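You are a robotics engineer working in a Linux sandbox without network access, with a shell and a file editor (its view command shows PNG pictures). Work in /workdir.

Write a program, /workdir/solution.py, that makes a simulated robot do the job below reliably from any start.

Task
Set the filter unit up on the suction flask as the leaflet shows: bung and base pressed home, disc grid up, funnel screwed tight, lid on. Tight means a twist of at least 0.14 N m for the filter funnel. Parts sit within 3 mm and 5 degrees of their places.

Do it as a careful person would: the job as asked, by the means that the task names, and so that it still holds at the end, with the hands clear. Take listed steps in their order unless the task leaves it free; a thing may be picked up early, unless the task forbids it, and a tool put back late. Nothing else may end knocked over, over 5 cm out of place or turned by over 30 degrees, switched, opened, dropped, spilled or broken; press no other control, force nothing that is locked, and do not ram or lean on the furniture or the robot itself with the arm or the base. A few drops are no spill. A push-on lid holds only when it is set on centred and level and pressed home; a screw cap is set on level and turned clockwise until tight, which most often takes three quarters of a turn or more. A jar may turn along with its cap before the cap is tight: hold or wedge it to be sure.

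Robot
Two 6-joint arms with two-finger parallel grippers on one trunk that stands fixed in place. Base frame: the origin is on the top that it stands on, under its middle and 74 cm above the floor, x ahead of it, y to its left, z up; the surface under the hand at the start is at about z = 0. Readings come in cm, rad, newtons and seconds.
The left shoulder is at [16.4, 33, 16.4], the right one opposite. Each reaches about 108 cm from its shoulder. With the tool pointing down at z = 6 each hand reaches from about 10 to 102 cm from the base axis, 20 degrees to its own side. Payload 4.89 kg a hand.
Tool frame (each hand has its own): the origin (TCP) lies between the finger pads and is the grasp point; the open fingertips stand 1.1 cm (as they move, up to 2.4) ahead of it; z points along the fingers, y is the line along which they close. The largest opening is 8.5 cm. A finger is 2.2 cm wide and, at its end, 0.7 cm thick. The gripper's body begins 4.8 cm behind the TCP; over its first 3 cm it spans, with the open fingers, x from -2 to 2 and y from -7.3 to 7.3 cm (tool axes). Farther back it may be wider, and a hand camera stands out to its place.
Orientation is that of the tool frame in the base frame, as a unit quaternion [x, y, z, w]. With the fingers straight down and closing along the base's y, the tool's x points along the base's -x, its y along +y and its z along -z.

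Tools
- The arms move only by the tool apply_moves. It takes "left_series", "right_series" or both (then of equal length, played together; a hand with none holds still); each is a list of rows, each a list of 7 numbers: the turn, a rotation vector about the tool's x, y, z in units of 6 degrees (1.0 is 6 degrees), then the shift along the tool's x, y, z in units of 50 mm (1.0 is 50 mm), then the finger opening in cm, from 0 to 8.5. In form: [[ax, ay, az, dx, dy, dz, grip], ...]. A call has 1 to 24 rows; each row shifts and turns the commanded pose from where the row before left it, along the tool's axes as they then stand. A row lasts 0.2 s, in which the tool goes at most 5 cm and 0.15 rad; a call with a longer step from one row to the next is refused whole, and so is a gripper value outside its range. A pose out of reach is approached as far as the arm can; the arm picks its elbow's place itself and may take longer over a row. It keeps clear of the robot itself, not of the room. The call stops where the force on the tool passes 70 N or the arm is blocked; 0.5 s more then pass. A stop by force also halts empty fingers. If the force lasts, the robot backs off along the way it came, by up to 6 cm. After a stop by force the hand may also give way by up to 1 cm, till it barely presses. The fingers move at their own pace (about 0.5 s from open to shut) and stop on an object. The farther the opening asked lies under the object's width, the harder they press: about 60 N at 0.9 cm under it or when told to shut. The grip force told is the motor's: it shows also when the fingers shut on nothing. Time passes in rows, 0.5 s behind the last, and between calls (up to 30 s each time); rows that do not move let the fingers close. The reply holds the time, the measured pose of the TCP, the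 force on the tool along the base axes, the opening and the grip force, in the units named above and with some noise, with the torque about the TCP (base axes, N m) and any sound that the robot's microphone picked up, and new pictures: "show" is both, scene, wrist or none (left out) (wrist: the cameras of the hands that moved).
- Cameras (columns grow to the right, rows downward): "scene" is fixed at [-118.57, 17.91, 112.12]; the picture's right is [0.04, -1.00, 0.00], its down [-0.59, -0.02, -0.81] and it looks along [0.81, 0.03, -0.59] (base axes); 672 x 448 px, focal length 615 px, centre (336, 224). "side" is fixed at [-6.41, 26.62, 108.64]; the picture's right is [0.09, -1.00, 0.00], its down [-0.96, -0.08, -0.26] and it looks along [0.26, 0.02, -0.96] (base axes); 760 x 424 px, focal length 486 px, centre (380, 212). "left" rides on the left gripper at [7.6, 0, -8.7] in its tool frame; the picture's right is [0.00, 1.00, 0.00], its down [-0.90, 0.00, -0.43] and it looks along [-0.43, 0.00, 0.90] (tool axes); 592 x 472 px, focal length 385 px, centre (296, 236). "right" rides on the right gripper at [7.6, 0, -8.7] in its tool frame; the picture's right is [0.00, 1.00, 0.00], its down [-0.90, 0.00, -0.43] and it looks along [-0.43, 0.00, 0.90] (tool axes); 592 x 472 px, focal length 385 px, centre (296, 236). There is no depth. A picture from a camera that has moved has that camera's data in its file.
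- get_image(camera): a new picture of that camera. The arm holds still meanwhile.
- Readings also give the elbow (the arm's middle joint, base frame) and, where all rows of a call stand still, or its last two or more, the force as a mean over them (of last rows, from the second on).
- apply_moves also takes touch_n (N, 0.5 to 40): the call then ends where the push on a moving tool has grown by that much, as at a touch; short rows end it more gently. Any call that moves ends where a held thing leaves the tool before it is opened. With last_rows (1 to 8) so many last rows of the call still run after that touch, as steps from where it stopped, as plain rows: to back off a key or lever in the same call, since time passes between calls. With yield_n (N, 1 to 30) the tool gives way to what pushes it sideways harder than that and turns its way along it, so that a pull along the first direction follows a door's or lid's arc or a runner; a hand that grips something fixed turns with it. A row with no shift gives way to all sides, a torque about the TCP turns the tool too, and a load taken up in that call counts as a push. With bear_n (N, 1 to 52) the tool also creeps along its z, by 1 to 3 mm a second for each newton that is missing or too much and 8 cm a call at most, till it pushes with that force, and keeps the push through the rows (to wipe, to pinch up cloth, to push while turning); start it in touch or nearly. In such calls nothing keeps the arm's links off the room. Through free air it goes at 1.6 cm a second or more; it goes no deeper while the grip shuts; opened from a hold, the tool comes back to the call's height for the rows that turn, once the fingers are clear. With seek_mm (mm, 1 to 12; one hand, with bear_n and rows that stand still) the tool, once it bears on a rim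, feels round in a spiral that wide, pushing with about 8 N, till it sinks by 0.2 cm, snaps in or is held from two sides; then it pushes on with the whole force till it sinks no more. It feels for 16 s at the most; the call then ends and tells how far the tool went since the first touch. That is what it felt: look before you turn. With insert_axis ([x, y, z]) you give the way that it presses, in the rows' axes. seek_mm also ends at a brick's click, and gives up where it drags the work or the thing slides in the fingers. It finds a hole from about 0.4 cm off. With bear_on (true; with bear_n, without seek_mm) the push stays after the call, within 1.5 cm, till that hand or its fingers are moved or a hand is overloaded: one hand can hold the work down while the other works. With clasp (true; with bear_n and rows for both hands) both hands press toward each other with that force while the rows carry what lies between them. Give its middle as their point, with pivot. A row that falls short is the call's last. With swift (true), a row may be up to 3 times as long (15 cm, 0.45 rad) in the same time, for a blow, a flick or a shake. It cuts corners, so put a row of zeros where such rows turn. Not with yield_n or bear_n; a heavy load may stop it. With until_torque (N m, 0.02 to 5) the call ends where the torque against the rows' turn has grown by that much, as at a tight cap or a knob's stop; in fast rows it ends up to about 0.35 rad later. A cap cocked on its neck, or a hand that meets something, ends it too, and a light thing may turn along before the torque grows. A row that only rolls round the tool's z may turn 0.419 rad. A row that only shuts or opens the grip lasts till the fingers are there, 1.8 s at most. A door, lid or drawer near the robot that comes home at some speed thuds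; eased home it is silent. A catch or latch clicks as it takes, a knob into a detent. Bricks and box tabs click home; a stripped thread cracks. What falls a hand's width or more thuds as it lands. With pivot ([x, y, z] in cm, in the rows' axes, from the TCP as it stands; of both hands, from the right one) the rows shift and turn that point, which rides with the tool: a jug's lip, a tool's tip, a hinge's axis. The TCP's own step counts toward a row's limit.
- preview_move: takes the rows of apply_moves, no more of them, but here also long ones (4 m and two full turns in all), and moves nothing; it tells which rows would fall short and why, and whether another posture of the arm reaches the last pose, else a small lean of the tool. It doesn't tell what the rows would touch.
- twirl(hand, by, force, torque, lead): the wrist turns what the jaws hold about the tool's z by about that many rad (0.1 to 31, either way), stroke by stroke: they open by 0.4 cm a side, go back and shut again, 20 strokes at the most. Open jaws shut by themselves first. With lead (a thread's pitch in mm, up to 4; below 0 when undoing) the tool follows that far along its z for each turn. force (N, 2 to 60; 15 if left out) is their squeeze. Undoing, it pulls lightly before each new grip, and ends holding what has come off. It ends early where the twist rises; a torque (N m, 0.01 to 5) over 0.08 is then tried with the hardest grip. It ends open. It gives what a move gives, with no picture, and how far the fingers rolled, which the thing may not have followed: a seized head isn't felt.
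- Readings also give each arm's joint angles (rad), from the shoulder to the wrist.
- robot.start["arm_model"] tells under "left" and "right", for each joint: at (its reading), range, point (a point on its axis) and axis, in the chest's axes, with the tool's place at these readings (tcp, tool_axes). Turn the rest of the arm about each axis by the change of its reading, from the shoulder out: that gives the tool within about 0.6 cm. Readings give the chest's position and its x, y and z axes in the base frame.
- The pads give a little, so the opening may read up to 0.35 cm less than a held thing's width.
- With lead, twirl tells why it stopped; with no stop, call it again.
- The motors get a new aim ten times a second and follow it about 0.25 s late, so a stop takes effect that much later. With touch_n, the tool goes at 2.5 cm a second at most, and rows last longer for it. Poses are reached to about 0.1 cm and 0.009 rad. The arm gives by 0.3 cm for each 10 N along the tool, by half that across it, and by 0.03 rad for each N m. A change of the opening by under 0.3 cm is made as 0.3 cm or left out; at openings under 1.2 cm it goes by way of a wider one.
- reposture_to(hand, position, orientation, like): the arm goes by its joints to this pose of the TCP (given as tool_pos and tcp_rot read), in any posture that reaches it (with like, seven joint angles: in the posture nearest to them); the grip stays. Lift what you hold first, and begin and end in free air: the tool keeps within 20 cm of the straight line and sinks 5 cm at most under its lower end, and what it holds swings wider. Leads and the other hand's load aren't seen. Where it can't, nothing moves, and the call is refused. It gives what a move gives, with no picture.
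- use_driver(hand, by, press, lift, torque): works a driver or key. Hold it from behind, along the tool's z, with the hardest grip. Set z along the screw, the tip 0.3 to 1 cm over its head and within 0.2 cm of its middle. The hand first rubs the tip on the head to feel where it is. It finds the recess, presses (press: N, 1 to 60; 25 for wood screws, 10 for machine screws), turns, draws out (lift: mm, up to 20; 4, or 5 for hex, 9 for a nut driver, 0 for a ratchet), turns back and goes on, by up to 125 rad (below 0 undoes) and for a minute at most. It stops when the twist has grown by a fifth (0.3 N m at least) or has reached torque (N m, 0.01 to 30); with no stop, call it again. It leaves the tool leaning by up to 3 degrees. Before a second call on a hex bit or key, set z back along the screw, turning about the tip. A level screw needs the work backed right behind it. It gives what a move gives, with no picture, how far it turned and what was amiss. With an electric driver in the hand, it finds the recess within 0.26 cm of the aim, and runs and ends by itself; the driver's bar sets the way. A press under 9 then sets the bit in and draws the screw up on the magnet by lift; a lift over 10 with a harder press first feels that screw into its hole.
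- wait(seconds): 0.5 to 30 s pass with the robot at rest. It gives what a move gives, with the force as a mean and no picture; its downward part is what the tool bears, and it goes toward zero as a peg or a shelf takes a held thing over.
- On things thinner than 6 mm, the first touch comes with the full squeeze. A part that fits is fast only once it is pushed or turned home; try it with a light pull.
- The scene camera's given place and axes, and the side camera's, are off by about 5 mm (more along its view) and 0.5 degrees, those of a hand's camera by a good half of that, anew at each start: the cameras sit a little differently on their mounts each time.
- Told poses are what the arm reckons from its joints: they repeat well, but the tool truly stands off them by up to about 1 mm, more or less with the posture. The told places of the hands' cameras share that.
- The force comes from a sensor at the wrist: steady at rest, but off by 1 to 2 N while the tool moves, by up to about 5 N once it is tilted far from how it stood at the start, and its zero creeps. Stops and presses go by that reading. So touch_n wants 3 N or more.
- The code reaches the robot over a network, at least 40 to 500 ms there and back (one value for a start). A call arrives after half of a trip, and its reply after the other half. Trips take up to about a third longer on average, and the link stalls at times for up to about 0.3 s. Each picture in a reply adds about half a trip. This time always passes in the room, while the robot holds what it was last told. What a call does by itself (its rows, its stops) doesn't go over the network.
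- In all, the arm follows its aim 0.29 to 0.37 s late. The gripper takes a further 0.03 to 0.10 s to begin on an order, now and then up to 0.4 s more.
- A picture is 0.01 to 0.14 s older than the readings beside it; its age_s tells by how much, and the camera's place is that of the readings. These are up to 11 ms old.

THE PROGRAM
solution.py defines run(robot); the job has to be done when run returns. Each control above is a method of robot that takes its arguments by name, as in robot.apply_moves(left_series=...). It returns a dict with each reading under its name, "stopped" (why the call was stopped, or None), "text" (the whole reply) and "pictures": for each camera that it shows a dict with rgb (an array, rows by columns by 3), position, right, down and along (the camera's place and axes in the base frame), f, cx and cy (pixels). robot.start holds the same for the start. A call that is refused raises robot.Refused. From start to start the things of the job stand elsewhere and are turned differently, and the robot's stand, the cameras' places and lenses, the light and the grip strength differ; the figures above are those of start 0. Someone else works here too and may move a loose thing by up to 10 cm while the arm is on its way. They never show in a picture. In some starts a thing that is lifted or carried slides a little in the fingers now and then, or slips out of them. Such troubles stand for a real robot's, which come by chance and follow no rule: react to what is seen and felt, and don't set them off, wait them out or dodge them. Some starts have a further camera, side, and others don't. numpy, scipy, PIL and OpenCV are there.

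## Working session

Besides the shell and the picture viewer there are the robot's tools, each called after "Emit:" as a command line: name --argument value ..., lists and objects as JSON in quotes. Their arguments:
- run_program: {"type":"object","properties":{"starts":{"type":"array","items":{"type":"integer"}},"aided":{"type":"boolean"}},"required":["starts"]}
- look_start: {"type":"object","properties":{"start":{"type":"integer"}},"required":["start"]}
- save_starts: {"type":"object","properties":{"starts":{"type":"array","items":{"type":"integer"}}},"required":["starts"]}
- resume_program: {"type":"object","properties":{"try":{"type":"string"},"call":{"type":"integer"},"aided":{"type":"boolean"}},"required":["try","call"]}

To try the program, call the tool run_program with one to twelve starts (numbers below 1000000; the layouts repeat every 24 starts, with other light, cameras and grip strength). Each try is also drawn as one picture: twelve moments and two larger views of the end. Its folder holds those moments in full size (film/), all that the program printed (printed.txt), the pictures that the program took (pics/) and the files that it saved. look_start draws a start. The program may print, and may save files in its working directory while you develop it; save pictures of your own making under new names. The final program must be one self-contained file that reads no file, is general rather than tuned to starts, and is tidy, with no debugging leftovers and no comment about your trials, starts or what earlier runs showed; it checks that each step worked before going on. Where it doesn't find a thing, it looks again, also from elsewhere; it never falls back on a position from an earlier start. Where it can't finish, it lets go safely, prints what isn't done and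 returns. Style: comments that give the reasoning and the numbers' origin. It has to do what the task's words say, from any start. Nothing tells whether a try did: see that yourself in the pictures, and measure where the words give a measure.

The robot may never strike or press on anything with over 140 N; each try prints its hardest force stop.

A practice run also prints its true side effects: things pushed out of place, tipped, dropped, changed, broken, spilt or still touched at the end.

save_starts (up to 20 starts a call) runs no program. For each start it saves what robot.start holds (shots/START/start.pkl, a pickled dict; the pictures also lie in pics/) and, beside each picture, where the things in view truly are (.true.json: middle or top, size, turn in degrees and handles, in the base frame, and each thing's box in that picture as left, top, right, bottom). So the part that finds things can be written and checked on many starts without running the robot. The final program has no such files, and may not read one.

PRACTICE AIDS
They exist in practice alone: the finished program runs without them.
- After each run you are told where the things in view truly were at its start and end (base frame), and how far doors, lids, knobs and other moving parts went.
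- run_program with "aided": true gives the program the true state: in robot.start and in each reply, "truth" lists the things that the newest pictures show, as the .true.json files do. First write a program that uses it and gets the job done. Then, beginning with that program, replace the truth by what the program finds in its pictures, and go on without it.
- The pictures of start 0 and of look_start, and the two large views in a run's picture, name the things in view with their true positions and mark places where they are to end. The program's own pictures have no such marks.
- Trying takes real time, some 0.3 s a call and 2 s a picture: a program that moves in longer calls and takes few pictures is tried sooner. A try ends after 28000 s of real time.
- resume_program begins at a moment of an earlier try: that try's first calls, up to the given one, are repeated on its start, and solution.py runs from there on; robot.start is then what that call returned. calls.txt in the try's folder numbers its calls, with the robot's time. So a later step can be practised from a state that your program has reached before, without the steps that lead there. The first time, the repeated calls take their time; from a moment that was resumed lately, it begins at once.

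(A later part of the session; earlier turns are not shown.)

```bash
cd /workdir; cat src/60_rig.py
```

```text
# ---------------------------------------------------------------------------
# Driving the robot.
# ---------------------------------------------------------------------------

def balls_along(cylinders):
    return np.array([np.r_[c[:3] + t * c[3:6], c[7]] for c in cylinders
                     for t in np.linspace(-c[6], c[6], int(2 * c[6] / c[7]) + 3)[1:-1]])


FIXED_BALLS = balls_along(FIXTURES)


def steps_along(poses):
    return [inv(a) @ b for a, b in zip(poses, poses[1:])]


class Rig:
    """The robot's calls and its latest readings, in terms of poses."""

    def __init__(self, robot):
        self.robot, self.readings = robot, robot.start
        self.grip = {hand: WIDE_OPEN for hand in HANDS}
        self.mount = {}     # for each hand camera, its true pose in the frame of the told one
        self.fixed_cameras = [name for name in robot.start["pictures"] if name not in HANDS]
        self.latest, self.snaps = {}, 0
        self.bumps = {hand: [] for hand in HANDS}     # joints at which an arm was stopped, and their weights
        # The sum and the number of each hand's pictures that show its fingers wide open.
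        self.picture_sum, self.picture_count = collections.Counter(), collections.Counter()

    def joints(self, hand):
        return np.delete(self.readings[hand + "_joint angles"], 2)      # the third is a dummy

    def pose(self, hand):
        pose = shift(self.readings[hand + "_tool_pos"])
        pose[:3, :3] = Rotation.from_quat(self.readings[hand + "_tcp_rot"]).as_matrix()
        return pose

    def opening(self, hand):
        return float(np.clip(self.readings[hand + "_opening"], 0, WIDE_OPEN))

    def force(self, hand):
        return np.array(self.readings[hand + "_force"])

    def balls(self, of_the_arm=SEEN_BALLS, **postures):
        """The whole robot as it stands, or with an arm in another posture."""
        balls = [FIXED_BALLS]
        for hand in HANDS:
            centres, radii = robot_balls(hand, postures.get(hand, self.joints(hand)),
                                         gripper_balls(self.opening(hand)), of_the_arm)
            balls.append(np.c_[centres[0], radii])
        return np.vstack(balls)

    def look(self, camera):
        shot = self.robot.get_image(camera=camera)["pictures"][camera]
        view = View(camera, np.ascontiguousarray(shot["rgb"], np.uint8),
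                    frame(shot["position"], shot["along"], shot["right"]), float(shot["f"]),
                    np.array([shot["cx"], shot["cy"]]) - 0.5, self.balls())    # pixels count from 0
        view.pose = view.told @ self.mount.get(camera, np.eye(4))
        self.latest[camera] = view
        if camera in HANDS and self.opening(camera) > WIDE_OPEN - 0.1:
            self.picture_sum[camera] += view.rgb.astype(np.float32)
            self.picture_count[camera] += 1
        return view

    def calibrate(self, hand):
        """The fingers keep their place in the picture, so the mean washes out all else."""
        self.mount[hand] = mount_of(self.latest[hand], self.picture_sum[hand] / self.picture_count[hand])

    def rows(self, hand, steps):
        return [[*map(float, rotvec(step) / (6 * DEG)), *map(float, step[:3, 3] / 5.0),
                 float(self.grip[hand])] for step in steps]

    def send(self, hand, steps, **options):
        """One call, of steps that each begin where the last ends. Gives why it stopped, or None."""
        self.readings = self.robot.apply_moves(**{hand + "_series": self.rows(hand, steps)}, **options)
        remarks = self.readings["text"].split("\n")
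        self.snaps += sum(remark.startswith("heard") and "snap" in remark for remark in remarks)
        return self.readings["stopped"] or next((remark for remark in remarks if "leant" in remark), None)

    def play(self, hand, poses):
        """Along the poses, with a last row at rest to let the arm catch up. Gives what was amiss, or None."""
        poses = [self.pose(hand), *poses, poses[-1]]
        for k in range(0, len(poses) - 1, 24):
            stretch = poses[k:k + 25]
            stopped = self.send(hand, steps_along(stretch))
            if stopped or unlikeness(self.pose(hand), stretch[-1]) > 0.35:
                return stopped or "the arm fell short of its aim"
        return None

    def follow(self, hand, poses):
        """Through free air along the poses; and back again if the air isn't free after all."""
        before = self.joints(hand)
        amiss = self.play(hand, poses)
        if amiss and "left the tool" in amiss:
            raise Slipped("it slipped out of the fingers")
        if amiss:
            # The joints that have a say in where that link is. The upper arm's root has only the first.
            text, panned = self.readings["text"], abs(self.joints(hand)[0] - before[0]) > 0.03
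            moving = 2 - panned if "upper arm" in text else 3 if "forearm" in text else 6
            self.bumps[hand].append((self.joints(hand), LEVER * (np.arange(6) < moving)))
            self.play(hand, self.poses_to(hand, before))
            raise Blocked(amiss)

    def straight(self, hand, goal, stride=2.0):
        change = inv(self.pose(hand)) @ goal
        steps = int(max(norm(change[:3, 3]) / stride, norm(rotvec(change)) / 0.1)) + 1
        self.follow(hand, line(self.pose(hand), goal, steps))

    def move_by(self, hand, offset):
        self.straight(hand, shift(offset) @ self.pose(hand), 0.7)

    def poses_to(self, hand, joints):
        """Tool poses along a straight move of the joints, under a row's limits of 5 cm and 0.15 rad apart."""
        poses, fine = [self.pose(hand)], tool_poses(hand, between(self.joints(hand), joints, 0.4))
        for pose in fine[:-1]:
            step = inv(poses[-1]) @ pose
            if norm(step[:3, 3]) > 3.8 or np.trace(step) < 2 + 2 * np.cos(0.105):
                poses.append(pose)
        return poses[1:] + [fine[-1]]

    def go(self, hand, joints):
        self.follow(hand, self.poses_to(hand, joints))

    def reposture(self, hand, joints):
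        """For a move that the tool's poses do not define, as with the wrist across the shoulder's axis."""
        pose = tool_poses(hand, joints)[0]
        self.readings = self.robot.reposture_to(
            hand=hand, position=pose[:3, 3].tolist(), like=np.insert(joints, 2, 0).tolist(),
            orientation=Rotation.from_matrix(pose[:3, :3]).as_quat().tolist())

    def feel(self, hand, way, stride, force):
        """Goes the way (base axes) until the push has grown by force. Tells whether it did."""
        count = int(norm(way) / stride) + 1
        step = shift(way @ self.pose(hand)[:3, :3] / count)
        for done in range(0, count, 24):
            if self.send(hand, [step] * min(24, count - done), touch_n=force):
                return True
        return False

    def set_grip(self, hand, opening):
        self.grip[hand] = float(np.clip(opening, 0, WIDE_OPEN))
        self.rest(hand, 3)

    def rest(self, hand, rows, **options):
        self.send(hand, [np.eye(4)] * rows, **options)
```

```bash
cd /workdir; cat src/20_arm.py src/30_plan.py
```

```text
# ---------------------------------------------------------------------------
# The arms. Link lengths and joint ranges are those of robot.start["arm_model"].
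# The formulas are the right arm's; the left arm is its mirror image.
# ---------------------------------------------------------------------------

SHOULDER = np.array([6.0, -42.0, 16.4])     # where the first two joint axes meet
UPPER_ARM, FOREARM, WRIST_LINK, TOOL_LINK = 42.5, 39.2, 10.0, 24.2
UPPER_SIDE, FORE_SIDE, WRIST_SIDE = 13.8, 0.7, 13.4     # offsets along the shoulder axis
UPPER_GIRTH = 8.1       # how far from its axis the upper arm touches things
JOINT_LOW = np.array([-2.967, -1.658, 0.035, -1.152, -2.967, -3.054])
JOINT_HIGH = np.array([2.967, 1.955, 2.862, 4.765, 2.967, 3.054])
# Plans keep off the joints' ends, and off the stretched elbow and wrist,
# where a small step of the tool needs a large one of the joints.
PLAN_LOW = np.maximum(JOINT_LOW + 0.05, [-9, -9, 0.3, -9, 0.25, -9])
PLAN_HIGH = JOINT_HIGH - [0.05, 0.05, 0.04, 0.05, 0.1, 0.05]
MIRROR = {"right": np.array([1.0, 1.0, 1.0, 1.0]), "left": np.array([1.0, -1.0, 1.0, 1.0])}
# About how many cm the arm's outline moves for one rad of each joint.
LEVER = np.array([70.0, 70.0, 55.0, 30.0, 27.0, 12.0])
WIDE_OPEN = 8.5

# The robot's fixed members, as its cameras show them: the mast's foot, plate
# and leaning pole, and each arm's foot and column.
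MAST = [cylinder([0, 0, 0], [0, 0, 9], 5.8),
        cylinder([4, 0, 8], [4, 0, 11], 4.5),
        cylinder([-3, 0, 8], [-3, 0, 11], 4.2),
        cylinder([-8, 0, 8], [-8, 0, 12], 4.4),
        cylinder([0, 0, 10], [-30, 0, 130], 3.4)]
HEAD_ROOM = [cylinder([-12, 0, 58], [-30, 0, 130], 11.5)]    # what preview_move keeps free round the pole's top
COLUMN = {hand: [cylinder([6, y, 0], [6, y, 4], 7.6),
                 cylinder([6, y, 4], [6, y, 8], 7.0),
                 cylinder([6, y, 8], [6, y, 23.3], 6.1)]
          for hand, y in (("left", 42), ("right", -42))}
FIXTURES = MAST + COLUMN["left"] + COLUMN["right"]


def mirrored(hand, poses):
    return poses * MIRROR[hand][:, None] * MIRROR[hand]


def shoulder_of(hand):
    return SHOULDER * MIRROR[hand][:3]


def links(hand, joints):
    """For each row of joints: the shoulder's place and the links' directions.

    In order: shoulder, shoulder axis, upper arm, across the upper arm,
    forearm, wrist link, and the tool's x, y and z. Any point of the arm is a
    weighted sum of these nine vectors.
    """
    q = np.atleast_2d(joints)[:, :, None]
    out = np.cos(q[:, 0]) * X + np.sin(q[:, 0]) * Y
    side = np.cos(q[:, 0]) * Y - np.sin(q[:, 0]) * X

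    def leaning(a):
        return np.sin(a) * out + np.cos(a) * Z

    pitch = q[:, 1] + q[:, 2] - q[:, 3]
    wrist, down = leaning(pitch + np.pi / 2), leaning(pitch + np.pi)
    z = down * np.sin(q[:, 4]) + side * np.cos(q[:, 4])
    across = down * np.cos(q[:, 4]) - side * np.sin(q[:, 4])
    x = -wrist * np.cos(q[:, 5]) - across * np.sin(q[:, 5])
    y = (wrist * np.sin(q[:, 5]) - across * np.cos(q[:, 5])) * MIRROR[hand][1]
    return np.stack([SHOULDER + 0 * out, side, leaning(q[:, 1]), leaning(q[:, 1] + np.pi / 2),
                     leaning(q[:, 1] + q[:, 2]), wrist, x, y, z], 1) * MIRROR[hand][:3]


def on_tool(x, y, z):
    """The weights for links() of a point of the tool frame."""
    return [1, WRIST_SIDE, UPPER_ARM, 0, FOREARM, WRIST_LINK, x, y, TOOL_LINK + z]


def tool_poses(hand, joints):
    vectors = links(hand, joints)
    poses = np.tile(np.eye(4), (len(vectors), 1, 1))
    poses[:, :3, :3] = vectors[:, 6:].transpose(0, 2, 1)
    poses[:, :3, 3] = np.array(on_tool(0, 0, 0)) @ vectors
    return poses


def joints_for(hand, poses):
    """Joints for the tool poses, with the elbow up and the wrist unflipped; NaN out of reach."""
    shape = np.shape(poses)[:-2]
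    poses = mirrored(hand, np.reshape(poses, (-1, 4, 4)))
    x, z = poses[:, :3, 0], poses[:, :3, 2]
    centre = poses[:, :3, 3] - TOOL_LINK * z - SHOULDER
    with np.errstate(invalid="ignore", divide="ignore"):
        pan = np.arctan2(centre[:, 1], centre[:, 0]) - np.arcsin(WRIST_SIDE / norm(centre[:, :2]))
        out = np.c_[np.cos(pan), np.sin(pan), 0 * pan]
        side = np.cross(Z, out)
        wrist = unit(np.cross(z, side))
        end = centre - WRIST_LINK * wrist
        far, high = np.sum(end * out, 1), end[:, 2]
        elbow = np.arccos((far ** 2 + high ** 2 - UPPER_ARM ** 2 - FOREARM ** 2)
                          / (2 * UPPER_ARM * FOREARM))
        lift = np.arctan2(far, high) - np.arctan2(FOREARM * np.sin(elbow),
                                                  UPPER_ARM + FOREARM * np.cos(elbow))
        pitch = np.arctan2(-wrist[:, 2], np.sum(wrist * out, 1))
        nod = (lift + elbow - pitch - JOINT_LOW[3]) % (2 * np.pi) + JOINT_LOW[3]
        roll = np.arctan2(-np.sum(x * np.cross(z, wrist), 1), -np.sum(x * wrist, 1))
        q = np.c_[pan, lift, elbow, nod, angle(z, side), roll]
        q[~np.all((q >= PLAN_LOW) & (q <= PLAN_HIGH), 1)] = np.nan
    return q.reshape(shape + (6,))


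def fingertip(opening):
    """How far the tips stand ahead of the TCP: 1.1 cm open, 2.4 shut, on links of 5.7 cm."""
    return np.sqrt(5.7 ** 2 - (opening / 2 - 0.55) ** 2) - 3.24


def on_links(side, upper, across=0, fore=0, wrist=0):
    """The weights for links() of a point of the arm."""
    return [1, side, upper, across, fore, wrist, 0, 0, 0]


def arm_balls(bulky):
    """Balls that cover the links: weights for links(), and radius.

    The slim ones are the arm as the cameras show it. Things are touched sooner
    than that: the bulky ones are the arm as it is measured by touch.
    """
    balls = [on_links(s, 0) + [7.0 if bulky else 6.2] for s in (5, 8, 11)]
    if bulky:
        balls += [on_links(UPPER_SIDE, u) + [UPPER_GIRTH] for u in np.linspace(-0.6, UPPER_ARM, 13)]
        balls += [on_links(UPPER_SIDE, 38) + [10.3]]    # the controller keeps this much free round the elbow
    else:
        balls += [on_links(18.6, 3.8 * np.cos(a), 3.8 * np.sin(a)) + [2.7] for a in circle(8)]
        balls += [on_links(UPPER_SIDE, u) + [5.0 if 10 < u < 33 else 6.2] for u in np.linspace(0, UPPER_ARM, 11)]
    balls += [on_links(s, UPPER_ARM) + [r] for s, r in ((15.5, 7), (11, 6.3), (7, 6.3), (2.5, 6))]
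    balls += [on_links(FORE_SIDE, UPPER_ARM, fore=f) + [5.3 if bulky or f < 9 else 4.4]
              for f in np.linspace(0, FOREARM, 11)[1:-1]]
    balls += [on_links(FORE_SIDE, UPPER_ARM, fore=FOREARM - 0.5) + [6.0 if bulky else 4.4]]
    balls += [on_links(s, UPPER_ARM, fore=FOREARM) + [4.5] for s in (-1.8, 2, 6, 10)]
    balls += [on_links(WRIST_SIDE, UPPER_ARM, fore=FOREARM, wrist=w) + [4.8 if bulky else 4.5]
              for w in (-2, 2, 6)]
    balls += [on_tool(0, 0, z) + [4.3] for z in (-27, -23.5, -20, -16, -12.5)]
    return np.array(balls)


ARM_BALLS, SEEN_BALLS = arm_balls(True), arm_balls(False)
FIRST_OF_FOREARM = int(np.argmax(ARM_BALLS[:, 4] != 0))
FIRST_OF_WRIST = int(np.argmax(ARM_BALLS[:, 4] > FOREARM - 1))
HOUSING = int(np.argmin(ARM_BALLS[:, 2]))      # the ball round the upper arm's root
BEYOND_SHOULDER = int(np.argmax(ARM_BALLS[:, 2] > 13))
# The hand camera, its bracket, and the box on the gripper's other side.
CAMERA_BALLS = np.array([[8.2, 0, -9.9, 2.3], [5, 0, -11.5, 1.6],
                         [-4.5, 0, -9.5, 2.2], [-4.5, 0, -11, 2.2]])


def gripper_balls(opening):
    """Balls (x, y, z, radius) in the tool frame that cover the palm, knuckles and fingers."""
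    half, tip = opening / 2, fingertip(opening)
    balls = [[0, 0, -7.4, 2.7]]
    for s in (-1, 1):
        balls += [[0, s * 2.8, -8.3, 2.4],
                  [0, s * (5.3 + 0.2 * half), -6.2 - 0.5 * half, 2.1],
                  [0, s * (3.7 + 0.6 * half), tip - 6.8, 2.1]]
        for x in (-1, 1):
            balls += [[0.9 * x, s * (half + 2.2), tip - 4.8, 1.3],
                      [0.9 * x, s * (half + 0.8), tip - 4.5, 1.1],
                      [0.85 * x, s * (half + 0.33), tip - 0.3, 0.38]]
            balls += [[0.5 * x, s * (half + 0.7), tip - back, 0.75] for back in (1.2, 2.2, 3.2)]
    return np.array(balls)


def robot_balls(hand, joints, on_the_tool, of_the_arm=ARM_BALLS):
    """Centres (rows of joints, balls, 3) and radii of the arm's balls and of those on its tool."""
    riding = np.tile(on_tool(0, 0, 0) + [0], (len(on_the_tool), 1))
    riding[:, 6:] += on_the_tool
    balls = np.vstack([of_the_arm, riding])
    return balls[:, :9] @ links(hand, joints), balls[:, 9]


def arm_cylinders(hand, joints):
    """An arm at rest, as an obstacle to the other one: its links with 1 cm to spare."""
    shoulder, side, upper, _, fore, wrist, x, _, z = links(hand, joints)[0]
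    elbow = shoulder + UPPER_ARM * upper
    end = elbow + FOREARM * fore
    knee = end + WRIST_SIDE * side
    tcp = knee + WRIST_LINK * wrist + TOOL_LINK * z
    return [cylinder(shoulder + 1.5 * upper, shoulder + 1.5 * upper + 23 * side, 10.2),
            cylinder(shoulder + UPPER_SIDE * side, elbow + UPPER_SIDE * side, UPPER_GIRTH + 1),
            cylinder(elbow + UPPER_SIDE * side - 13 * upper, elbow + UPPER_SIDE * side + 7 * upper, 11.2),
            cylinder(elbow - 5 * side, elbow + 22 * side, 7.2),
            cylinder(elbow + FORE_SIDE * side, end + FORE_SIDE * side + 5 * fore, 6.4),
            cylinder(end - 7 * side, knee, 5.2),
            cylinder(knee - 7 * wrist, knee + WRIST_LINK * wrist, 5.2),
            cylinder(tcp - 31 * z, tcp - 8 * z, 5.2),
            cylinder(tcp - 10 * z - 7 * x, tcp - 10 * z + 11 * x, 3.4),
            cylinder(tcp - 5 * z - 3 * x, tcp - 5 * z + 3 * x, 9.0)]
# ---------------------------------------------------------------------------
# Keeping clear of the room, and finding ways through it.
# ---------------------------------------------------------------------------

GRID_LOW = np.array([-50.0, -125.0, 0.0])   # the map has 1 cm cells and covers both arms' reach
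GRID_SIZE = np.array([175, 250, 50])
STOREYS = np.arange(GRID_SIZE[2])


def cells(points):
    """The map's indices of points, given with two coordinates or with three."""
    n = points.shape[-1]
    index = np.clip(np.rint(points - GRID_LOW[:n]).astype(int), 0, GRID_SIZE[:n] - 1)
    return tuple(np.moveaxis(index, -1, 0))


def under(heights):
    return (STOREYS <= heights[:, :, None]) & (heights[:, :, None] > 0)


def distance_field(solid):
    """How far each cell is from the nearest solid one. Storey by storey, this takes little memory."""
    squares = np.full(GRID_SIZE, 99 ** 2, np.float32)
    for storey in np.flatnonzero(solid.any((0, 1))):
        level = np.float32(ndimage.distance_transform_edt(~solid[:, :, storey]))
        np.minimum(squares, level[:, :, None] ** 2 + np.float32(STOREYS - storey) ** 2, out=squares)
    squares[:, :, -1] = 99 ** 2     # points above the map are looked up in its top layer
    return np.sqrt(squares)


class Space:
    """Where one arm may be, with a given finger opening and load, while the other stands still.

    bumps are postures to keep away from, and work the cylinders that the hand
    may touch, but not the links. by_touch leaves it to the fingers to feel
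    whether there is room, where the map is too coarse to tell.
    """

    def __init__(self, hand, other_joints, obstacles, field, bumps, opening, load=(), work=(), by_touch=False):
        self.hand, self.field, self.bumps, self.work = hand, field, bumps, work
        self.obstacles = np.array(MAST + HEAD_ROOM + COLUMN[OTHER[hand]] + obstacles
                                  + arm_cylinders(OTHER[hand], other_joints))
        self.load = np.reshape(load, (-1, 4))
        self.on_the_tool = np.vstack([gripper_balls(opening), CAMERA_BALLS, self.load])
        radii = np.r_[ARM_BALLS[:, -1], self.on_the_tool[:, -1]]
        # Fingertips must come close to things, and the shoulder can't help it; the rest has no need to.
        self.keep_off = radii + np.minimum(0.7, 0.18 * radii)
        self.keep_off[:BEYOND_SHOULDER] -= 0.3
        self.keep_off_self = radii + 0.7
        # The map is good to about one cell, either way.
        self.map_error = np.where(by_touch & (radii < 1.5), -0.4, 0.8)

    def gaps(self, joints):
        """The centres of the balls, and what room each has beyond its safety margin."""
        centres = robot_balls(self.hand, joints, self.on_the_tool)[0]
        arm, wrist, hand = slice(len(ARM_BALLS)), slice(FIRST_OF_WRIST, None), slice(len(ARM_BALLS), None)
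        gap = np.minimum(centres[..., 2], distance_to_cylinders(centres, self.obstacles))
        if len(self.work):
            gap[:, arm] = np.minimum(gap[:, arm], distance_to_cylinders(centres[:, arm], self.work))
        mapped = ndimage.map_coordinates(self.field, np.moveaxis(centres - GRID_LOW, -1, 0), order=1, mode="nearest")
        gap = np.minimum(gap, mapped - self.map_error) - self.keep_off
        for bump, weights in self.bumps:
            gap[:, 0] = np.minimum(gap[:, 0], norm((joints - bump) * weights) / 4 - 2)
        shoulder, side, upper, _, fore, link = links(self.hand, joints).transpose(1, 0, 2)[:6]
        # With the wrist right over the shoulder's axis, the robot may swing round to another posture.
        ahead = np.cross(UPPER_ARM * upper + FOREARM * fore + WRIST_LINK * link, side)[:, 2] * MIRROR[self.hand][1]
        gap[:, FIRST_OF_WRIST] = np.minimum(gap[:, FIRST_OF_WRIST], ahead - 4)
        # The wrist and the hand can also meet the arm that carries them.
        # The radii are those within which preview_move refuses to bring a fingertip.
        elbow = shoulder + UPPER_ARM * upper + FORE_SIDE * side
        own = np.full_like(gap, 99.0)
        own[:, wrist] = distance_to_cylinders(centres[:, wrist], COLUMN[self.hand]) - 1.3
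        for which, start, axis, length, radius in (
                (wrist, shoulder, side, UPPER_SIDE, 8.2),
                (wrist, shoulder + UPPER_SIDE * side + 2.5 * upper, upper, 0.0, 9.7),
                (wrist, shoulder + UPPER_SIDE * side, upper, UPPER_ARM, UPPER_GIRTH),
                (wrist, shoulder + UPPER_SIDE * side + 38 * upper, upper, 0.0, 11.0),
                (hand, elbow, fore, FOREARM, 5.3),
                (hand, elbow + FOREARM * fore - 2 * side, side, 15.0, 4.4)):
            offset = centres[:, which] - start[:, None]
            along = np.clip(offset @ axis[:, :, None], 0, length)
            own[:, which] = np.minimum(own[:, which], norm(offset - along * axis[:, None]) - radius)
        return centres, np.minimum(gap, own - self.keep_off_self)

    def clearance(self, joints):
        """The least room left, for joints of any leading shape; -9 where they are NaN."""
        rows = np.reshape(joints, (-1, 6))
        result = np.full(len(rows), -9.0)
        valid = np.flatnonzero(~np.isnan(rows[:, 0]))
        for k in range(0, len(valid), 100):
            result[valid[k:k + 100]] = self.gaps(rows[valid[k:k + 100]])[1].min(1)
        return result.reshape(np.shape(joints)[:-1])

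    def no_tighter(self, joints, now, room):
        """Which balls have that much room, or at least as much as they have now."""
        gaps = self.gaps(np.vstack([now, np.reshape(joints, (-1, 6))]))[1]
        return (gaps[1:] > np.minimum(room, gaps[0] - 0.05)).reshape(*np.shape(joints)[:-1], -1)

    def rate(self, sequences, swing=(-9, 9)):
        """Joints and least clearance of each run of tool poses; -9 where it can't be followed.

        swing is the range that the first joint has to keep to.
        """
        joints = joints_for(self.hand, np.asarray(sequences))
        # A step of more than 2 rad means that a joint would have to pass its end.
        whole = ~np.isnan(joints).any((1, 2)) & ~(np.abs(np.diff(joints, axis=1)) > 2).any((1, 2))
        whole &= np.all((swing[0] <= joints[:, :, 0]) & (joints[:, :, 0] <= swing[1]), 1)
        room = np.full(len(joints), -9.0)
        room[whole] = self.clearance(joints[whole]).min(1, initial=99.0)
        return joints, room


def between(a, b, spacing):
    """Joints from a (left out) to b, the arm's outline moving by about spacing cm a step."""
    steps = int(norm((b - a) * LEVER) / spacing) + 1
    return a + np.outer(np.arange(1, steps + 1) / steps, b - a)


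class Route:
    """A search for a way between two postures, as corners with straight joint moves between."""

    def __init__(self, space, start, goal, berth):
        self.space, self.start, self.goal = space, start, goal
        self.ends, self.end_gaps = space.gaps(np.array([start, goal]))
        self.berth, self.flare = np.full(self.ends.shape[1], berth), min(0.2, 0.15 * berth)
        self.berth[:BEYOND_SHOULDER] = 0.0      # the shoulder has no way round anything
        self.random = np.random.default_rng(0)

    def allowed(self, joints):
        """Each ball keeps the whole berth, except near where it begins and ends."""
        centres, gaps = self.space.gaps(joints)
        away = norm(centres[:, None] - self.ends)
        need = np.minimum(self.berth, np.min(self.end_gaps - 0.2 + self.flare * away, axis=1))
        return bool(np.all(gaps >= need))

    def free(self, a, b):
        steps = between(a, b, 1.5)
        return self.allowed(steps[::-6]) and self.allowed(steps)

    def drawn_back(self, joints, back, up):
        pose = tool_poses(self.space.hand, joints)[0]
        return joints_for(self.space.hand, shift(up * Z) @ pose @ shift(-back * Z))

    def over_the_top(self):
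        """Straight, or else up, across and down, as low as will do."""
        if self.free(self.start, self.goal):
            return [self.start, self.goal]
        exits = []
        for end in (self.start, self.goal):
            options = [(back + up, self.drawn_back(end, back, up))
                       for back, up in ((0, 4), (5, 0), (0, 9), (5, 9), (0, 16), (0, 24), (0, 34))]
            exits.append([(0, end)] + [(cost, q) for cost, q in options
                                       if not np.isnan(q[0]) and self.free(end, q)])
        for (_, a), (_, b) in sorted(itertools.product(*exits), key=lambda p: p[0][0] + p[1][0]):
            if self.free(a, b):
                return [self.start, a, b, self.goal]
        return None

    def sample(self):
        if self.random.random() < 0.25:
            return self.random.uniform(PLAN_LOW, PLAN_HIGH)
        middle = self.start + self.random.random(6) * (self.goal - self.start)
        return np.clip(middle + self.random.normal(0, 0.5, 6), PLAN_LOW, PLAN_HIGH)

    def grow(self, tree, target):
        """Extends a tree toward target as far as is free. Gives the node where it got to."""
        nodes, parents = tree
        last = int(np.argmin(norm((np.array(nodes) - target) * LEVER)))
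        for step in between(nodes[last], target, 10.0):
            if not self.allowed(between(nodes[last], step, 1.5)):
                break
            nodes.append(step)
            parents.append(last)
            last = len(nodes) - 1
        return last

    def by_trees(self, rounds):
        """Two random trees, grown toward each other (RRT-Connect)."""
        trees = [([self.start], [-1]), ([self.goal], [-1])]
        for k in range(rounds):
            first, second = k % 2, 1 - k % 2
            tips = {first: self.grow(trees[first], self.sample())}
            meeting = trees[first][0][tips[first]]
            tips[second] = self.grow(trees[second], meeting)
            if np.allclose(trees[second][0][tips[second]], meeting):
                halves = [[], []]
                for side, node in tips.items():
                    while node >= 0:
                        halves[side].append(trees[side][0][node])
                        node = trees[side][1][node]
                return halves[0][::-1] + halves[1][1:]
        return None

    def shortened(self, corners):
        kept, at = [corners[0]], 0
        while at < len(corners) - 1:
            at = next(k for k in range(len(corners) - 1, at, -1)
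                      if k == at + 1 or self.free(corners[at], corners[k]))
            kept.append(corners[at])
        return kept

    def find(self, rounds):
        corners = self.over_the_top()
        if corners is None:
            corners = self.by_trees(rounds)
            if corners is None:
                return None
            # Cutting from either end in turn takes most of the random detours out.
            for _ in range(2):
                corners = self.shortened(corners)[::-1]
                corners = [corners[0]] + [q for a, b in zip(corners, corners[1:])
                                          for q in between(a, b, 12.0)]
        return self.shortened(corners)


def find_route(space, start, goal, wide):
    """A way with a wide berth, or failing that with a smaller one; empty if there is none."""
    if not space.no_tighter(goal, start, -0.5).all():
        return []
    routes = (Route(space, start, goal, berth).find(rounds)
              for berth, rounds in ((wide, 200), (0.4 * wide, 400), (0.2, 400)))
    return next(filter(None, routes), [])
```

```bash
cd /workdir; cat src/90_job.py
```

```text
# ---------------------------------------------------------------------------
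# The job.
# ---------------------------------------------------------------------------

SQUEEZE = 0.7       # the opening asked lies this far under a part's width: 35 to 50 N
PRESS = 50.0        # N: push fits take up to 45
TIGHT = 0.22        # N m: the 0.14 asked for, with a margin for the sensor's noise
THREAD = 3 * np.pi  # the funnel's thread takes a turn and a half


class Groping:
    """Where to try next for a seat that is narrower than the eye is sure.

    It is likeliest at the aim, more in doubt along the line of sight than
    across it, and unlikely wherever a try has met the rim.
    """

    OFFSETS = np.dstack([*np.mgrid[-0.6:0.6:49j, -0.6:0.6:49j], np.zeros((49, 49))])

    def __init__(self, sight, slack):
        self.slack = slack
        self.chance = (1 + (norm(self.OFFSETS) ** 2 - 0.5 * (self.OFFSETS @ sight) ** 2) / 0.2 ** 2) ** -2.5

    def best(self):
        return self.OFFSETS.reshape(-1, 3)[np.argmax(ndimage.gaussian_filter(self.chance, 2))]

    def missed(self, offset):
        self.chance *= 1 - 0.9 * np.exp(-(norm(self.OFFSETS - offset) / self.slack) ** 4)


class Job:
    def __init__(self, robot):
        self.place = Workplace(robot)
        self.rig = self.place.rig
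        self.troubles = (Setback, robot.Refused)
        self.failures = []      # tool poses at which something went wrong
        self.out_of_reach = set()
        self.engaged = {}       # for a hand whose fingers are at a part: the hold
        self.screwed = 0.0      # how far the funnel was turned since it was set on

    # Finding a part

    def find(self, hand, part, near):
        """Looks closely at a resting part. Gives the view, or None if it or another has moved."""
        place = self.place
        view = place.look_at(hand, apply(place.poses[part], 0.7 * part.height * Z), 26.0, near)
        others = [other for other, pose in place.poses.items() if other not in (part, *place.stack) and not place.load
                  and norm(pose[:3, 3] - view.eye) < 40 and place.in_sight(view, other.middle(pose))]
        moved = [other for other in (part, *others) if not place.confirm(other, [view], 0.4)]
        for other in moved:
            place.lose(other)
        for other in moved:
            if not place.spot(other, [view], place.last_seen[other], 14):
                self.locate(other)
        return None if moved else view

    def locate(self, part):
        """Finds a lost part: on the stack if it was lost over that, and else on the bench."""
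        place = self.place
        if (part not in place.stack and place.last_seen[part][2] > 10
                and norm(flat(place.last_seen[part] - place.last_seen[FLASK])) < 12):
            place.note(part, shift(flat(place.last_seen[FLASK]) + SEATS[part].loose * Z))
            if self.inspect(part, self.look_at_seat(part)):
                return
        place.search(part)

    def planner(self, part):
        place = self.place
        if FLASK not in place.poses:
            self.locate(FLASK)
        if part not in place.poses and not place.load:
            self.locate(part)
        return Planner(place, part, self.failures, part in self.out_of_reach)

    # Taking it

    def approach(self, part):
        """Brings a hand before the part, open and lined up with it."""
        place = self.place
        for _ in range(4):
            planner = self.planner(part)
            ways = planner.grasps()
            if not ways:
                self.bring_in_reach(part)
                raise Setback("no hand can take it where it lies")
            hand = ways[0].hand
            place.park(OTHER[hand], planner.work)
            if self.find(hand, part, ways[0].joints):
                way = self.go_to([way for way in ways if way.hand == hand])
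                if place.confirm(part, [place.look(hand)], 0.2):
                    return way
        raise Setback("it is not where it was seen")

    def go_to(self, ways):
        """Travels to the beginning of one of the ways, all of one hand, and gives that one."""
        hand = ways[0].hand
        if hand not in self.place.load:
            ways = [way for way in ways if way.hold.width == ways[0].hold.width]
            self.rig.set_grip(hand, ways[0].hold.width + PLAY)
        return ways[self.place.travel(hand, [way.joints for way in ways])]

    def grip(self, way, part):
        """From the stand-off straight in, and shut."""
        rig, hand, goal = self.rig, way.hand, self.place.poses[part] @ way.tool
        rig.straight(hand, goal @ shift(-STAND_OFF * Z))
        self.engaged[hand] = way.hold
        # The second, short stage makes good what the joints lag in the first.
        blocked = any(rig.feel(hand, apply(goal, -short * Z) - rig.pose(hand)[:3, 3], 0.3, 1.5 * TOUCH)
                      for short in (0.6, 0.0))
        if not blocked:
            rig.set_grip(hand, way.hold.width - SQUEEZE)
        if blocked or not self.grips(hand, way.hold, 0.3):
            self.failures.append(goal)
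            raise Setback("the fingers did not get hold of it")

    def grips(self, hand, hold, excess=np.inf):
        """The pads give by up to 0.35 cm; empty fingers reach the opening that was asked."""
        return -0.55 < self.rig.opening(hand) - hold.width < excess

    def let_go(self, hand):
        self.rig.set_grip(hand, self.engaged.pop(hand).width + PLAY)
        self.place.load.pop(hand, None)
        clear = self.rig.pose(hand) @ shift(-STAND_OFF * Z)
        try:
            self.rig.straight(hand, clear, 1.0)
        except Slipped:     # the robot also tells so when fingertips come off what they have pressed on
            self.rig.straight(hand, clear, 1.0)

    def pick_up(self, part):
        place, rig = self.place, self.rig
        way = self.approach(part)
        self.grip(way, part)
        pose = place.poses.pop(part)
        place.load[way.hand] = part, way.hold
        place.mapped_without[part] = place.bench.stations
        place.handled.add(part)
        self.out_of_reach.discard(part)
        rig.snaps, self.screwed = 0, 0.0
        rig.move_by(way.hand, lift_of(part, pose) * Z)

    def hindrance(self, part):
        """A loose part that lies close by one that could not be taken, or None."""
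        place = self.place
        return next((other for other in place.poses if other not in (*place.stack, *self.out_of_reach)
                     and part in self.out_of_reach and norm(place.last_seen[other] - place.last_seen[part]) < 10), None)

    def shove(self, part):
        """Pushes a part that no hand can take out of its corner, if there is a way to."""
        place, rig, planner = self.place, self.rig, self.planner(part)
        for way, start, course in sorted(planner.shoves(), key=lambda shove: shove[0].cost)[:1]:
            place.park(OTHER[way.hand], planner.work)
            if self.find(way.hand, part, way.joints):
                self.go_to([way])
                self.engaged[way.hand] = way.hold
                self.failures.append(shift(start) @ way.tool)
                if not rig.feel(way.hand, start + way.tool[:3, 3] - rig.pose(way.hand)[:3, 3], 0.3, 1.5 * TOUCH):
                    rig.feel(way.hand, course, 0.3, 1.5 * TOUCH)
                    rig.move_by(way.hand, -unit(course))
                    place.note(part, shift(course) @ place.poses[part])
                self.let_go(way.hand)

    def bring_in_reach(self, part):
        """For a part that no hand can take: sets the flask aside if that helps, and else pushes the part."""
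        place, again = self.place, part in self.out_of_reach
        if again:
            place.mapped_without.pop(part, None)
            place.bench.trim()
        move = removal(self.planner(FLASK), part)
        if move:
            return self.set_aside(*move)
        if again:
            self.shove(part)
        self.look_afresh(part)

    def look_afresh(self, part):
        """A new search for a part also maps its surroundings anew, which may be all it takes to reach it."""
        self.out_of_reach.add(part)
        self.place.lose(part)

    def make_room(self):
        """Sets the flask a little aside, if it stands too close by a shoulder to be worked on."""
        planner = self.planner(FLASK)
        if crampedness(self.place, planner.work[0]) == np.inf:
            move = removal(planner)
            if not move:
                if FLASK in self.out_of_reach:
                    self.place.bench.trim()
                self.look_afresh(FLASK)
                raise Setback("the flask stands where no hand can work on it")
            self.set_aside(*move)

    def set_aside(self, way, step):
        """Carries the flask, with whatever is on it, just over the bench."""
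        place, rig, hand = self.place, self.rig, way.hand
        place.park(OTHER[hand], [place.last_seen[FLASK]])
        if not (self.find(hand, FLASK, way.joints) and self.go_to([way])
                and place.confirm(FLASK, [place.look(hand)], 0.2)):
            raise Setback("the flask is not where it was seen")
        self.grip(way, FLASK)
        foot, start = place.poses[FLASK][:3, 3], rig.pose(hand)[:3, 3]
        try:
            rig.move_by(hand, lift_of(FLASK, place.poses[FLASK]) * Z)
            rig.move_by(hand, step)
            rig.feel(hand, -1.2 * Z, 0.1, TOUCH)
        finally:    # if it slips on the way, it has come as far as the hand
            for part, pose in list(place.poses.items()):
                if norm(flat(pose[:3, 3] - foot)) < 2:
                    place.note(part, shift(flat(rig.pose(hand)[:3, 3] - start)) @ pose)
        self.let_go(hand)

    def check_hold(self, hand):
        """Measures how the part sits in the fingers, and takes that for the hold. Gives the view."""
        place, view = self.place, self.rig.look(hand)
        part, hold = place.load[hand]
        if not self.grips(hand, hold):
            raise Setback("it is no longer in the fingers")
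        hold, guess, contact = copy.copy(hold), view.tool @ inv(hold.tool), view.tool @ shift(hold.contact)
        stack = [(other.solid, place.poses[other]) for other in place.stack if other in place.poses]
        # Flat pads leave it free to slide between them and to swing round the line they close along.
        fit = refit(part.solid, guess, contact, [0.1, 0.03, 0.1, 0.01, 0.02, 0.01],
                    [0.5, 0.03, 0.5, 0.01, 0.15, 0.01], [view], stack)
        place.load[hand] = part, hold
        if not hold.askew and (fit.support < 0.25 or not self.grips(hand, hold, 0.3)):
            hold.askew, hold.cost = True, None
            hold.tool = inv(swung_pose(part, guess, contact, view, stack)) @ view.tool
            raise Setback("it has swung round in the fingers")
        hold.tool = inv(fit.pose) @ view.tool
        view.held = place.carried(hand, view.tool)
        return view

    def held_pose(self, hand):
        return self.rig.pose(hand) @ inv(self.place.load[hand][1].tool)

    # Setting it down

    def deliver(self, hand, part):
        """Sets the held part on its seat if this hold allows, and else where it can be taken anew."""
        for _ in range(3):
            planner = self.planner(part)
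            planner.parked[OTHER[hand]] = self.rig.joints(OTHER[hand])
            self.check_hold(hand)
            hold = self.place.load[hand][1]
            ways = planner.seatings(hand, hold) if hold.cost is not None else []
            if not ways:
                return self.lay_down(hand, planner, planner.detours[1])
            first = self.find(hand, SEATS[part].carrier, ways[0].joints)
            if first:
                self.go_to(ways)
                return self.set_on(hand, part, first)
            self.place.park(OTHER[hand], [self.place.last_seen[FLASK]])
        raise Setback("the flask is not where it was seen")

    def lay_down(self, hand, planner, layings=()):
        """Lays the held part on the bench: in the cheapest of the layings, or else wherever it can."""
        place = self.place
        part, hold = place.load[hand]
        layings = [*layings, *((99.0, rest, rest) for _, rest in planner.layings())]
        # More is left to the touch than was planned if the part has shifted in the fingers.
        options = sorted(((onward + way.cost + 20 * felt, way, rest)
                          for onward, released, rest in layings for felt in (0.2, 0.7)
                          for way in planner.releases(hand, hold, released, felt)[:1]), key=lambda option: option[0])
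        rest = options[place.travel(hand, [way.joints for _, way, _ in options])][2]
        if not self.rig.feel(hand, -(HOVER + 1.2 + part.height * hold.askew) * Z, 0.1, TOUCH):
            place.top[within(10, rest[:3, 3])] = 0
            raise Setback("there is no bench under it")
        place.note(part, rest)
        self.let_go(hand)

    def seat_of(self, part):
        return flat(self.place.last_seen[FLASK]) + SEATS[part].rim * Z

    def line_up(self, hand, foot):
        """Brings the held part upright, with its foot at that point."""
        goal = frame(foot, Z, self.held_pose(hand)[:3, 0]) @ self.place.load[hand][1].tool
        self.rig.straight(hand, goal, 0.7)

    def lift_to(self, hand, height):
        self.rig.move_by(hand, (height - self.held_pose(hand)[2, 3]) * Z)

    def take_aim(self, hand, part, earlier):
        """Measures the held part and its seat in one picture, where the camera's errors cancel."""
        view = self.check_hold(hand)
        if not all(self.place.confirm(SEATS[part].carrier, views, 0.12) for views in ([view], [*earlier, view])):
            raise Setback("the flask is not where it was seen")
        return view

    def set_on(self, hand, part, view):
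        """Lines the part up by eye, and lets it down till it is felt to have gone in."""
        rig, seat = self.rig, SEATS[part]
        self.check_hold(hand)
        for gap in (1.6, 0.9):
            self.line_up(hand, self.seat_of(part) + gap * Z)
            view = self.take_aim(hand, part, [view])
        groping = Groping(unit(self.seat_of(part) - view.eye), seat.slack)
        lowest = seat.home - 0.4 - 0.07 * seat.push     # the arm gives by up to 0.5 mm a newton
        # Fingertips that reach far down the part land on the rim before it is in very deep.
        tips = apply(self.place.load[hand][1].tool, fingertip(rig.opening(hand)) * Z)[2]
        entered = np.clip(seat.rim - tips + 0.07, seat.entered, seat.rim - 0.11)
        # Sliding round on the rim would rock the light flask, so the part is lifted for each try.
        for attempt in range(1, 25):
            # The joints lag by about 1 mm in the way they last went: the aim is set on the way down.
            for gap in (0.7, 0.5, 0.3):
                self.line_up(hand, self.seat_of(part) + groping.best() + gap * Z)
            # An edge that merely catches on the rim gets past it at a second or third touch.
            for _ in range(3):
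                touched = rig.feel(hand, (lowest - self.held_pose(hand)[2, 3]) * Z, 0.1, seat.push)
                if self.held_pose(hand)[2, 3] < entered:
                    self.check_hold(hand)       # the hand also goes deep if the part slides up in it
                    break
            if not touched:
                break
            if self.held_pose(hand)[2, 3] < entered:
                self.place.note(part, self.held_pose(hand))
                return self.let_go(hand)
            groping.missed(flat(self.held_pose(hand)[:3, 3] - self.seat_of(part)))
            self.lift_to(hand, seat.rim + 0.9)
            if attempt % 4 == 0:
                self.take_aim(hand, part, [])       # the tries may have nudged the flask
        self.failures.append(rig.pose(hand))
        raise Setback("it did not go into its seat")

    # Making it fast

    def over(self, part, holds):
        """The ways from above to a part on the stack: by the first hold that has any, and the better hand."""
        planner = self.planner(part)
        pose = shift(self.place.poses[part][:3, 3])
        for hold in holds:
            ways = max((planner.ways(hand, hold, pose, HOVER, False) for hand in HANDS),
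                       key=lambda ways: len(ways) - 3 * ways[0].cost if ways else -99)
            if ways:
                self.place.park(OTHER[ways[0].hand], planner.work)
                return ways
        self.make_room()
        raise Setback("no hand gets at it from above")

    def press_home(self, part):
        place, rig, seat = self.place, self.rig, SEATS[part]
        # The fingertips bear on the bung beside its hole, and on the floor of the base's recess.
        # Close by its own shoulder the hand has to lean.
        face = {BUNG: 2.7, BASE: 7.8}[part]
        way = self.go_to(self.over(part, [Hold(1.2 - PLAY, face, 0.0, 0.4, lean * DEG)
                                          for lean in (0, -10, 10, -20, 20)]))
        hand = way.hand
        self.expect_seated(part, [place.look(hand)])
        rig.straight(hand, shift(apply(place.poses[part], face * Z) + (1.2 - face) * Z) @ way.tool, 1.0)
        self.engaged[hand] = way.hold
        if not rig.feel(hand, -2.2 * Z, 0.1, TOUCH):
            raise Setback("it is not under the fingers")
        down = (-Z @ rig.pose(hand)[:3, :3]).tolist()
        # It goes home by a mere millimetre, so the snap is the surer sign.
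        for force in (PRESS, PRESS + 2):
            rig.rest(hand, 6, bear_n=force / 2, insert_axis=down)     # built up in one go, the push overshoots
            rig.rest(hand, 10, bear_n=force, insert_axis=down)
            rig.rest(hand, 6, bear_n=3.0, insert_axis=down)
            if rig.snaps:
                break
        tips = apply(rig.pose(hand), np.outer([-0.7, 0.7], X) + fingertip(rig.opening(hand)) * Z)
        proud = tips[:, 2].min() - face - seat.home
        self.let_go(hand)
        if proud > (0.3 if rig.snaps else 0.15):
            raise Setback(f"it still stands {10 * proud:.0f} mm proud")

    def screw_tight(self, part):
        """Turns the funnel clockwise, stroke by stroke, till it has twice withstood the twist."""
        place, rig = self.place, self.rig
        ways = sorted(self.over(part, [TWIST]), key=lambda way: way.joints[5])
        # The longest run of neighbouring ways is the arc through which the hand can roll.
        breaks = np.flatnonzero(np.diff([way.joints[5] for way in ways]) > 0.3) + 1
        arc = [ways[k] for k in max(np.split(np.arange(len(ways)), breaks), key=len)]
        hand, sweep = arc[0].hand, arc[-1].joints[5] - arc[0].joints[5]
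        if sweep < 0.5:
            raise Setback("no hand has room to turn it")
        way = self.go_to([arc[0] if hand == "right" else arc[-1]])
        self.expect_seated(part, [place.look(hand)])
        place.note(part, shift(flat(apply(place.poses[part], 6 * Z)) + SEATS[part].loose * Z))
        self.grip(way, part)
        rows, withstood, most = int(sweep / (18 * DEG)) + 1, False, self.screwed + 2 * THREAD
        while self.screwed < most:
            # Pushing down wedges the stack against the bench; harder, once that is found to turn along.
            roll, push = rig.joints(hand)[5], 25.0 if self.screwed < THREAD + 2 else PRESS
            stopped = rig.send(hand, [np.eye(4)] * 3 + [turn(sweep / rows * Z)] * rows,
                               bear_n=push, until_torque=TIGHT)
            stroke = abs(rig.joints(hand)[5] - roll)
            self.screwed += stroke
            rig.rest(hand, 6, bear_n=1.0)
            if "torque" not in stopped if stopped else stroke < sweep / 3:
                raise Setback(stopped or "the hand cannot turn there")
            if stopped and withstood and stroke < 1.2:
                return self.let_go(hand)
            withstood = bool(stopped)
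            rig.set_grip(hand, way.hold.width + PLAY)
            rig.send(hand, [turn(-stroke / rows * Z)] * rows + [np.eye(4)])
            rig.set_grip(hand, way.hold.width - SQUEEZE)
        raise Setback("it does not come tight")

    # Checking

    def look_at_seat(self, part):
        return self.place.look_closely(self.seat_of(part), 22.0)

    def inspect(self, part, views):
        """Measures how a part sits on the stack. Tells whether it shows there at all."""
        place, before = self.place, self.place.poses[part]
        # One view alone tells little of the height. The part may have sunk in since it was let go.
        sunk = 0.1 if len(views) == 1 else 0.3
        guesses = [before, shift(flat(part.middle(before)) + SEATS[part].loose * Z)]
        fit = max((refit(part.solid, guess, shift(part.middle(guess)), [0.15, 0.15, sunk / 2, 0.03, 0.03, 0],
                         [0.6, 0.6, sunk, 0.1, 0.1, 0], views, place.neighbours(part)) for guess in guesses),
                  key=lambda fit: fit.support)
        if merit(part, fit) < 0.8 * CONVINCING[part]:
            place.lose(part)
            return False
        place.note(part, fit.pose)
        return True

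    def seated(self, part):
        pose, seat = self.place.poses.get(part), SEATS[part]
        return (pose is not None and angle(pose[:3, 2], Z) < 4 * DEG
                and norm(flat(pose[:3, 3] - self.seat_of(part))) < 1.0
                and seat.home - 1 < pose[2, 3] < seat.entered + 0.1)

    def expect_seated(self, part, views):
        if not (self.inspect(part, views) and self.seated(part)):
            if not self.place.confirm(SEATS[part].carrier, views, 0.4):
                self.place.lose(FLASK)
            raise Setback("it does not sit upright in its seat")

    # The whole

    def mount(self, part):
        place = self.place
        if place.top is None:
            place.look_round()
        for _ in range(10):
            if place.load:
                (hand, (held, _)), = place.load.items()
                if held is part:
                    self.deliver(hand, part)
                else:
                    self.check_hold(hand)
                    self.lay_down(hand, self.planner(held))
            elif part not in place.poses:
                self.planner(part)
            elif not self.seated(part):
                if part is not LID:
                    self.make_room()
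                self.pick_up(self.hindrance(part) or part)
        if not self.seated(part):
            raise Setback("it did not get to its seat")
        if part in (BUNG, BASE):
            self.press_home(part)
        elif part is FUNNEL:
            self.screw_tight(part)
        else:
            self.expect_seated(part, self.look_at_seat(part))
        place.stack.append(part)
        place.note(part, place.poses[part])

    def recover(self):
        """After a setback: gets the hands free of the work, and notes what has left the fingers."""
        place, rig = self.place, self.rig
        for hand in list(self.engaged):
            rig.rest(hand, 3)
            if hand not in place.load:
                self.let_go(hand)
                continue
            (part, hold), pose = place.load[hand], self.held_pose(hand)
            place.last_seen[part] = part.middle(pose)
            offset = pose[:3, 3] - self.seat_of(part)
            at_seat = norm(flat(offset)) < 3 and offset[2] < HOVER - 0.5
            if self.grips(hand, hold):
                if at_seat:
                    self.lift_to(hand, SEATS[part].rim + HOVER)
            elif at_seat or part.middle(pose)[2] < 8:
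                self.let_go(hand)
            else:
                del place.load[hand], self.engaged[hand]

    def persevere(self, part):
        """Tells whether the part could be mounted, in a few goes."""
        self.failures.clear()
        patience = 12
        while patience > 0:
            try:
                self.recover()
                self.mount(part)
                return True
            except self.troubles as trouble:
                print(f"Trouble with the {part.name}: {trouble}.")
                self.place.berth += 2.0 * isinstance(trouble, Blocked)
                patience -= 5 if isinstance(trouble, Missing) else 1
        return False

    def withdraw(self):
        """Puts down whatever is still held, and takes both hands clear."""
        place = self.place
        with contextlib.suppress(*self.troubles):
            self.recover()
            for hand, (part, _) in list(place.load.items()):
                self.lay_down(hand, Planner(place, part, self.failures))
        for hand in HANDS:
            with contextlib.suppress(*self.troubles):
                if hand in place.load:
                    self.rig.feel(hand, -self.rig.pose(hand)[2, 3] * Z, 0.2, TOUCH)
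                    self.let_go(hand)
                place.park(hand, [place.last_seen.get(FLASK, np.zeros(3))])

    def run(self):
        done = list(itertools.takewhile(self.persevere, SEATS))
        self.withdraw()
        if len(done) < len(SEATS):
            print("Not done:", ", ".join(part.name for part in SEATS if part not in done))
        else:
            print("The filter unit is set up.")


def run(robot):
    Job(robot).run()
```

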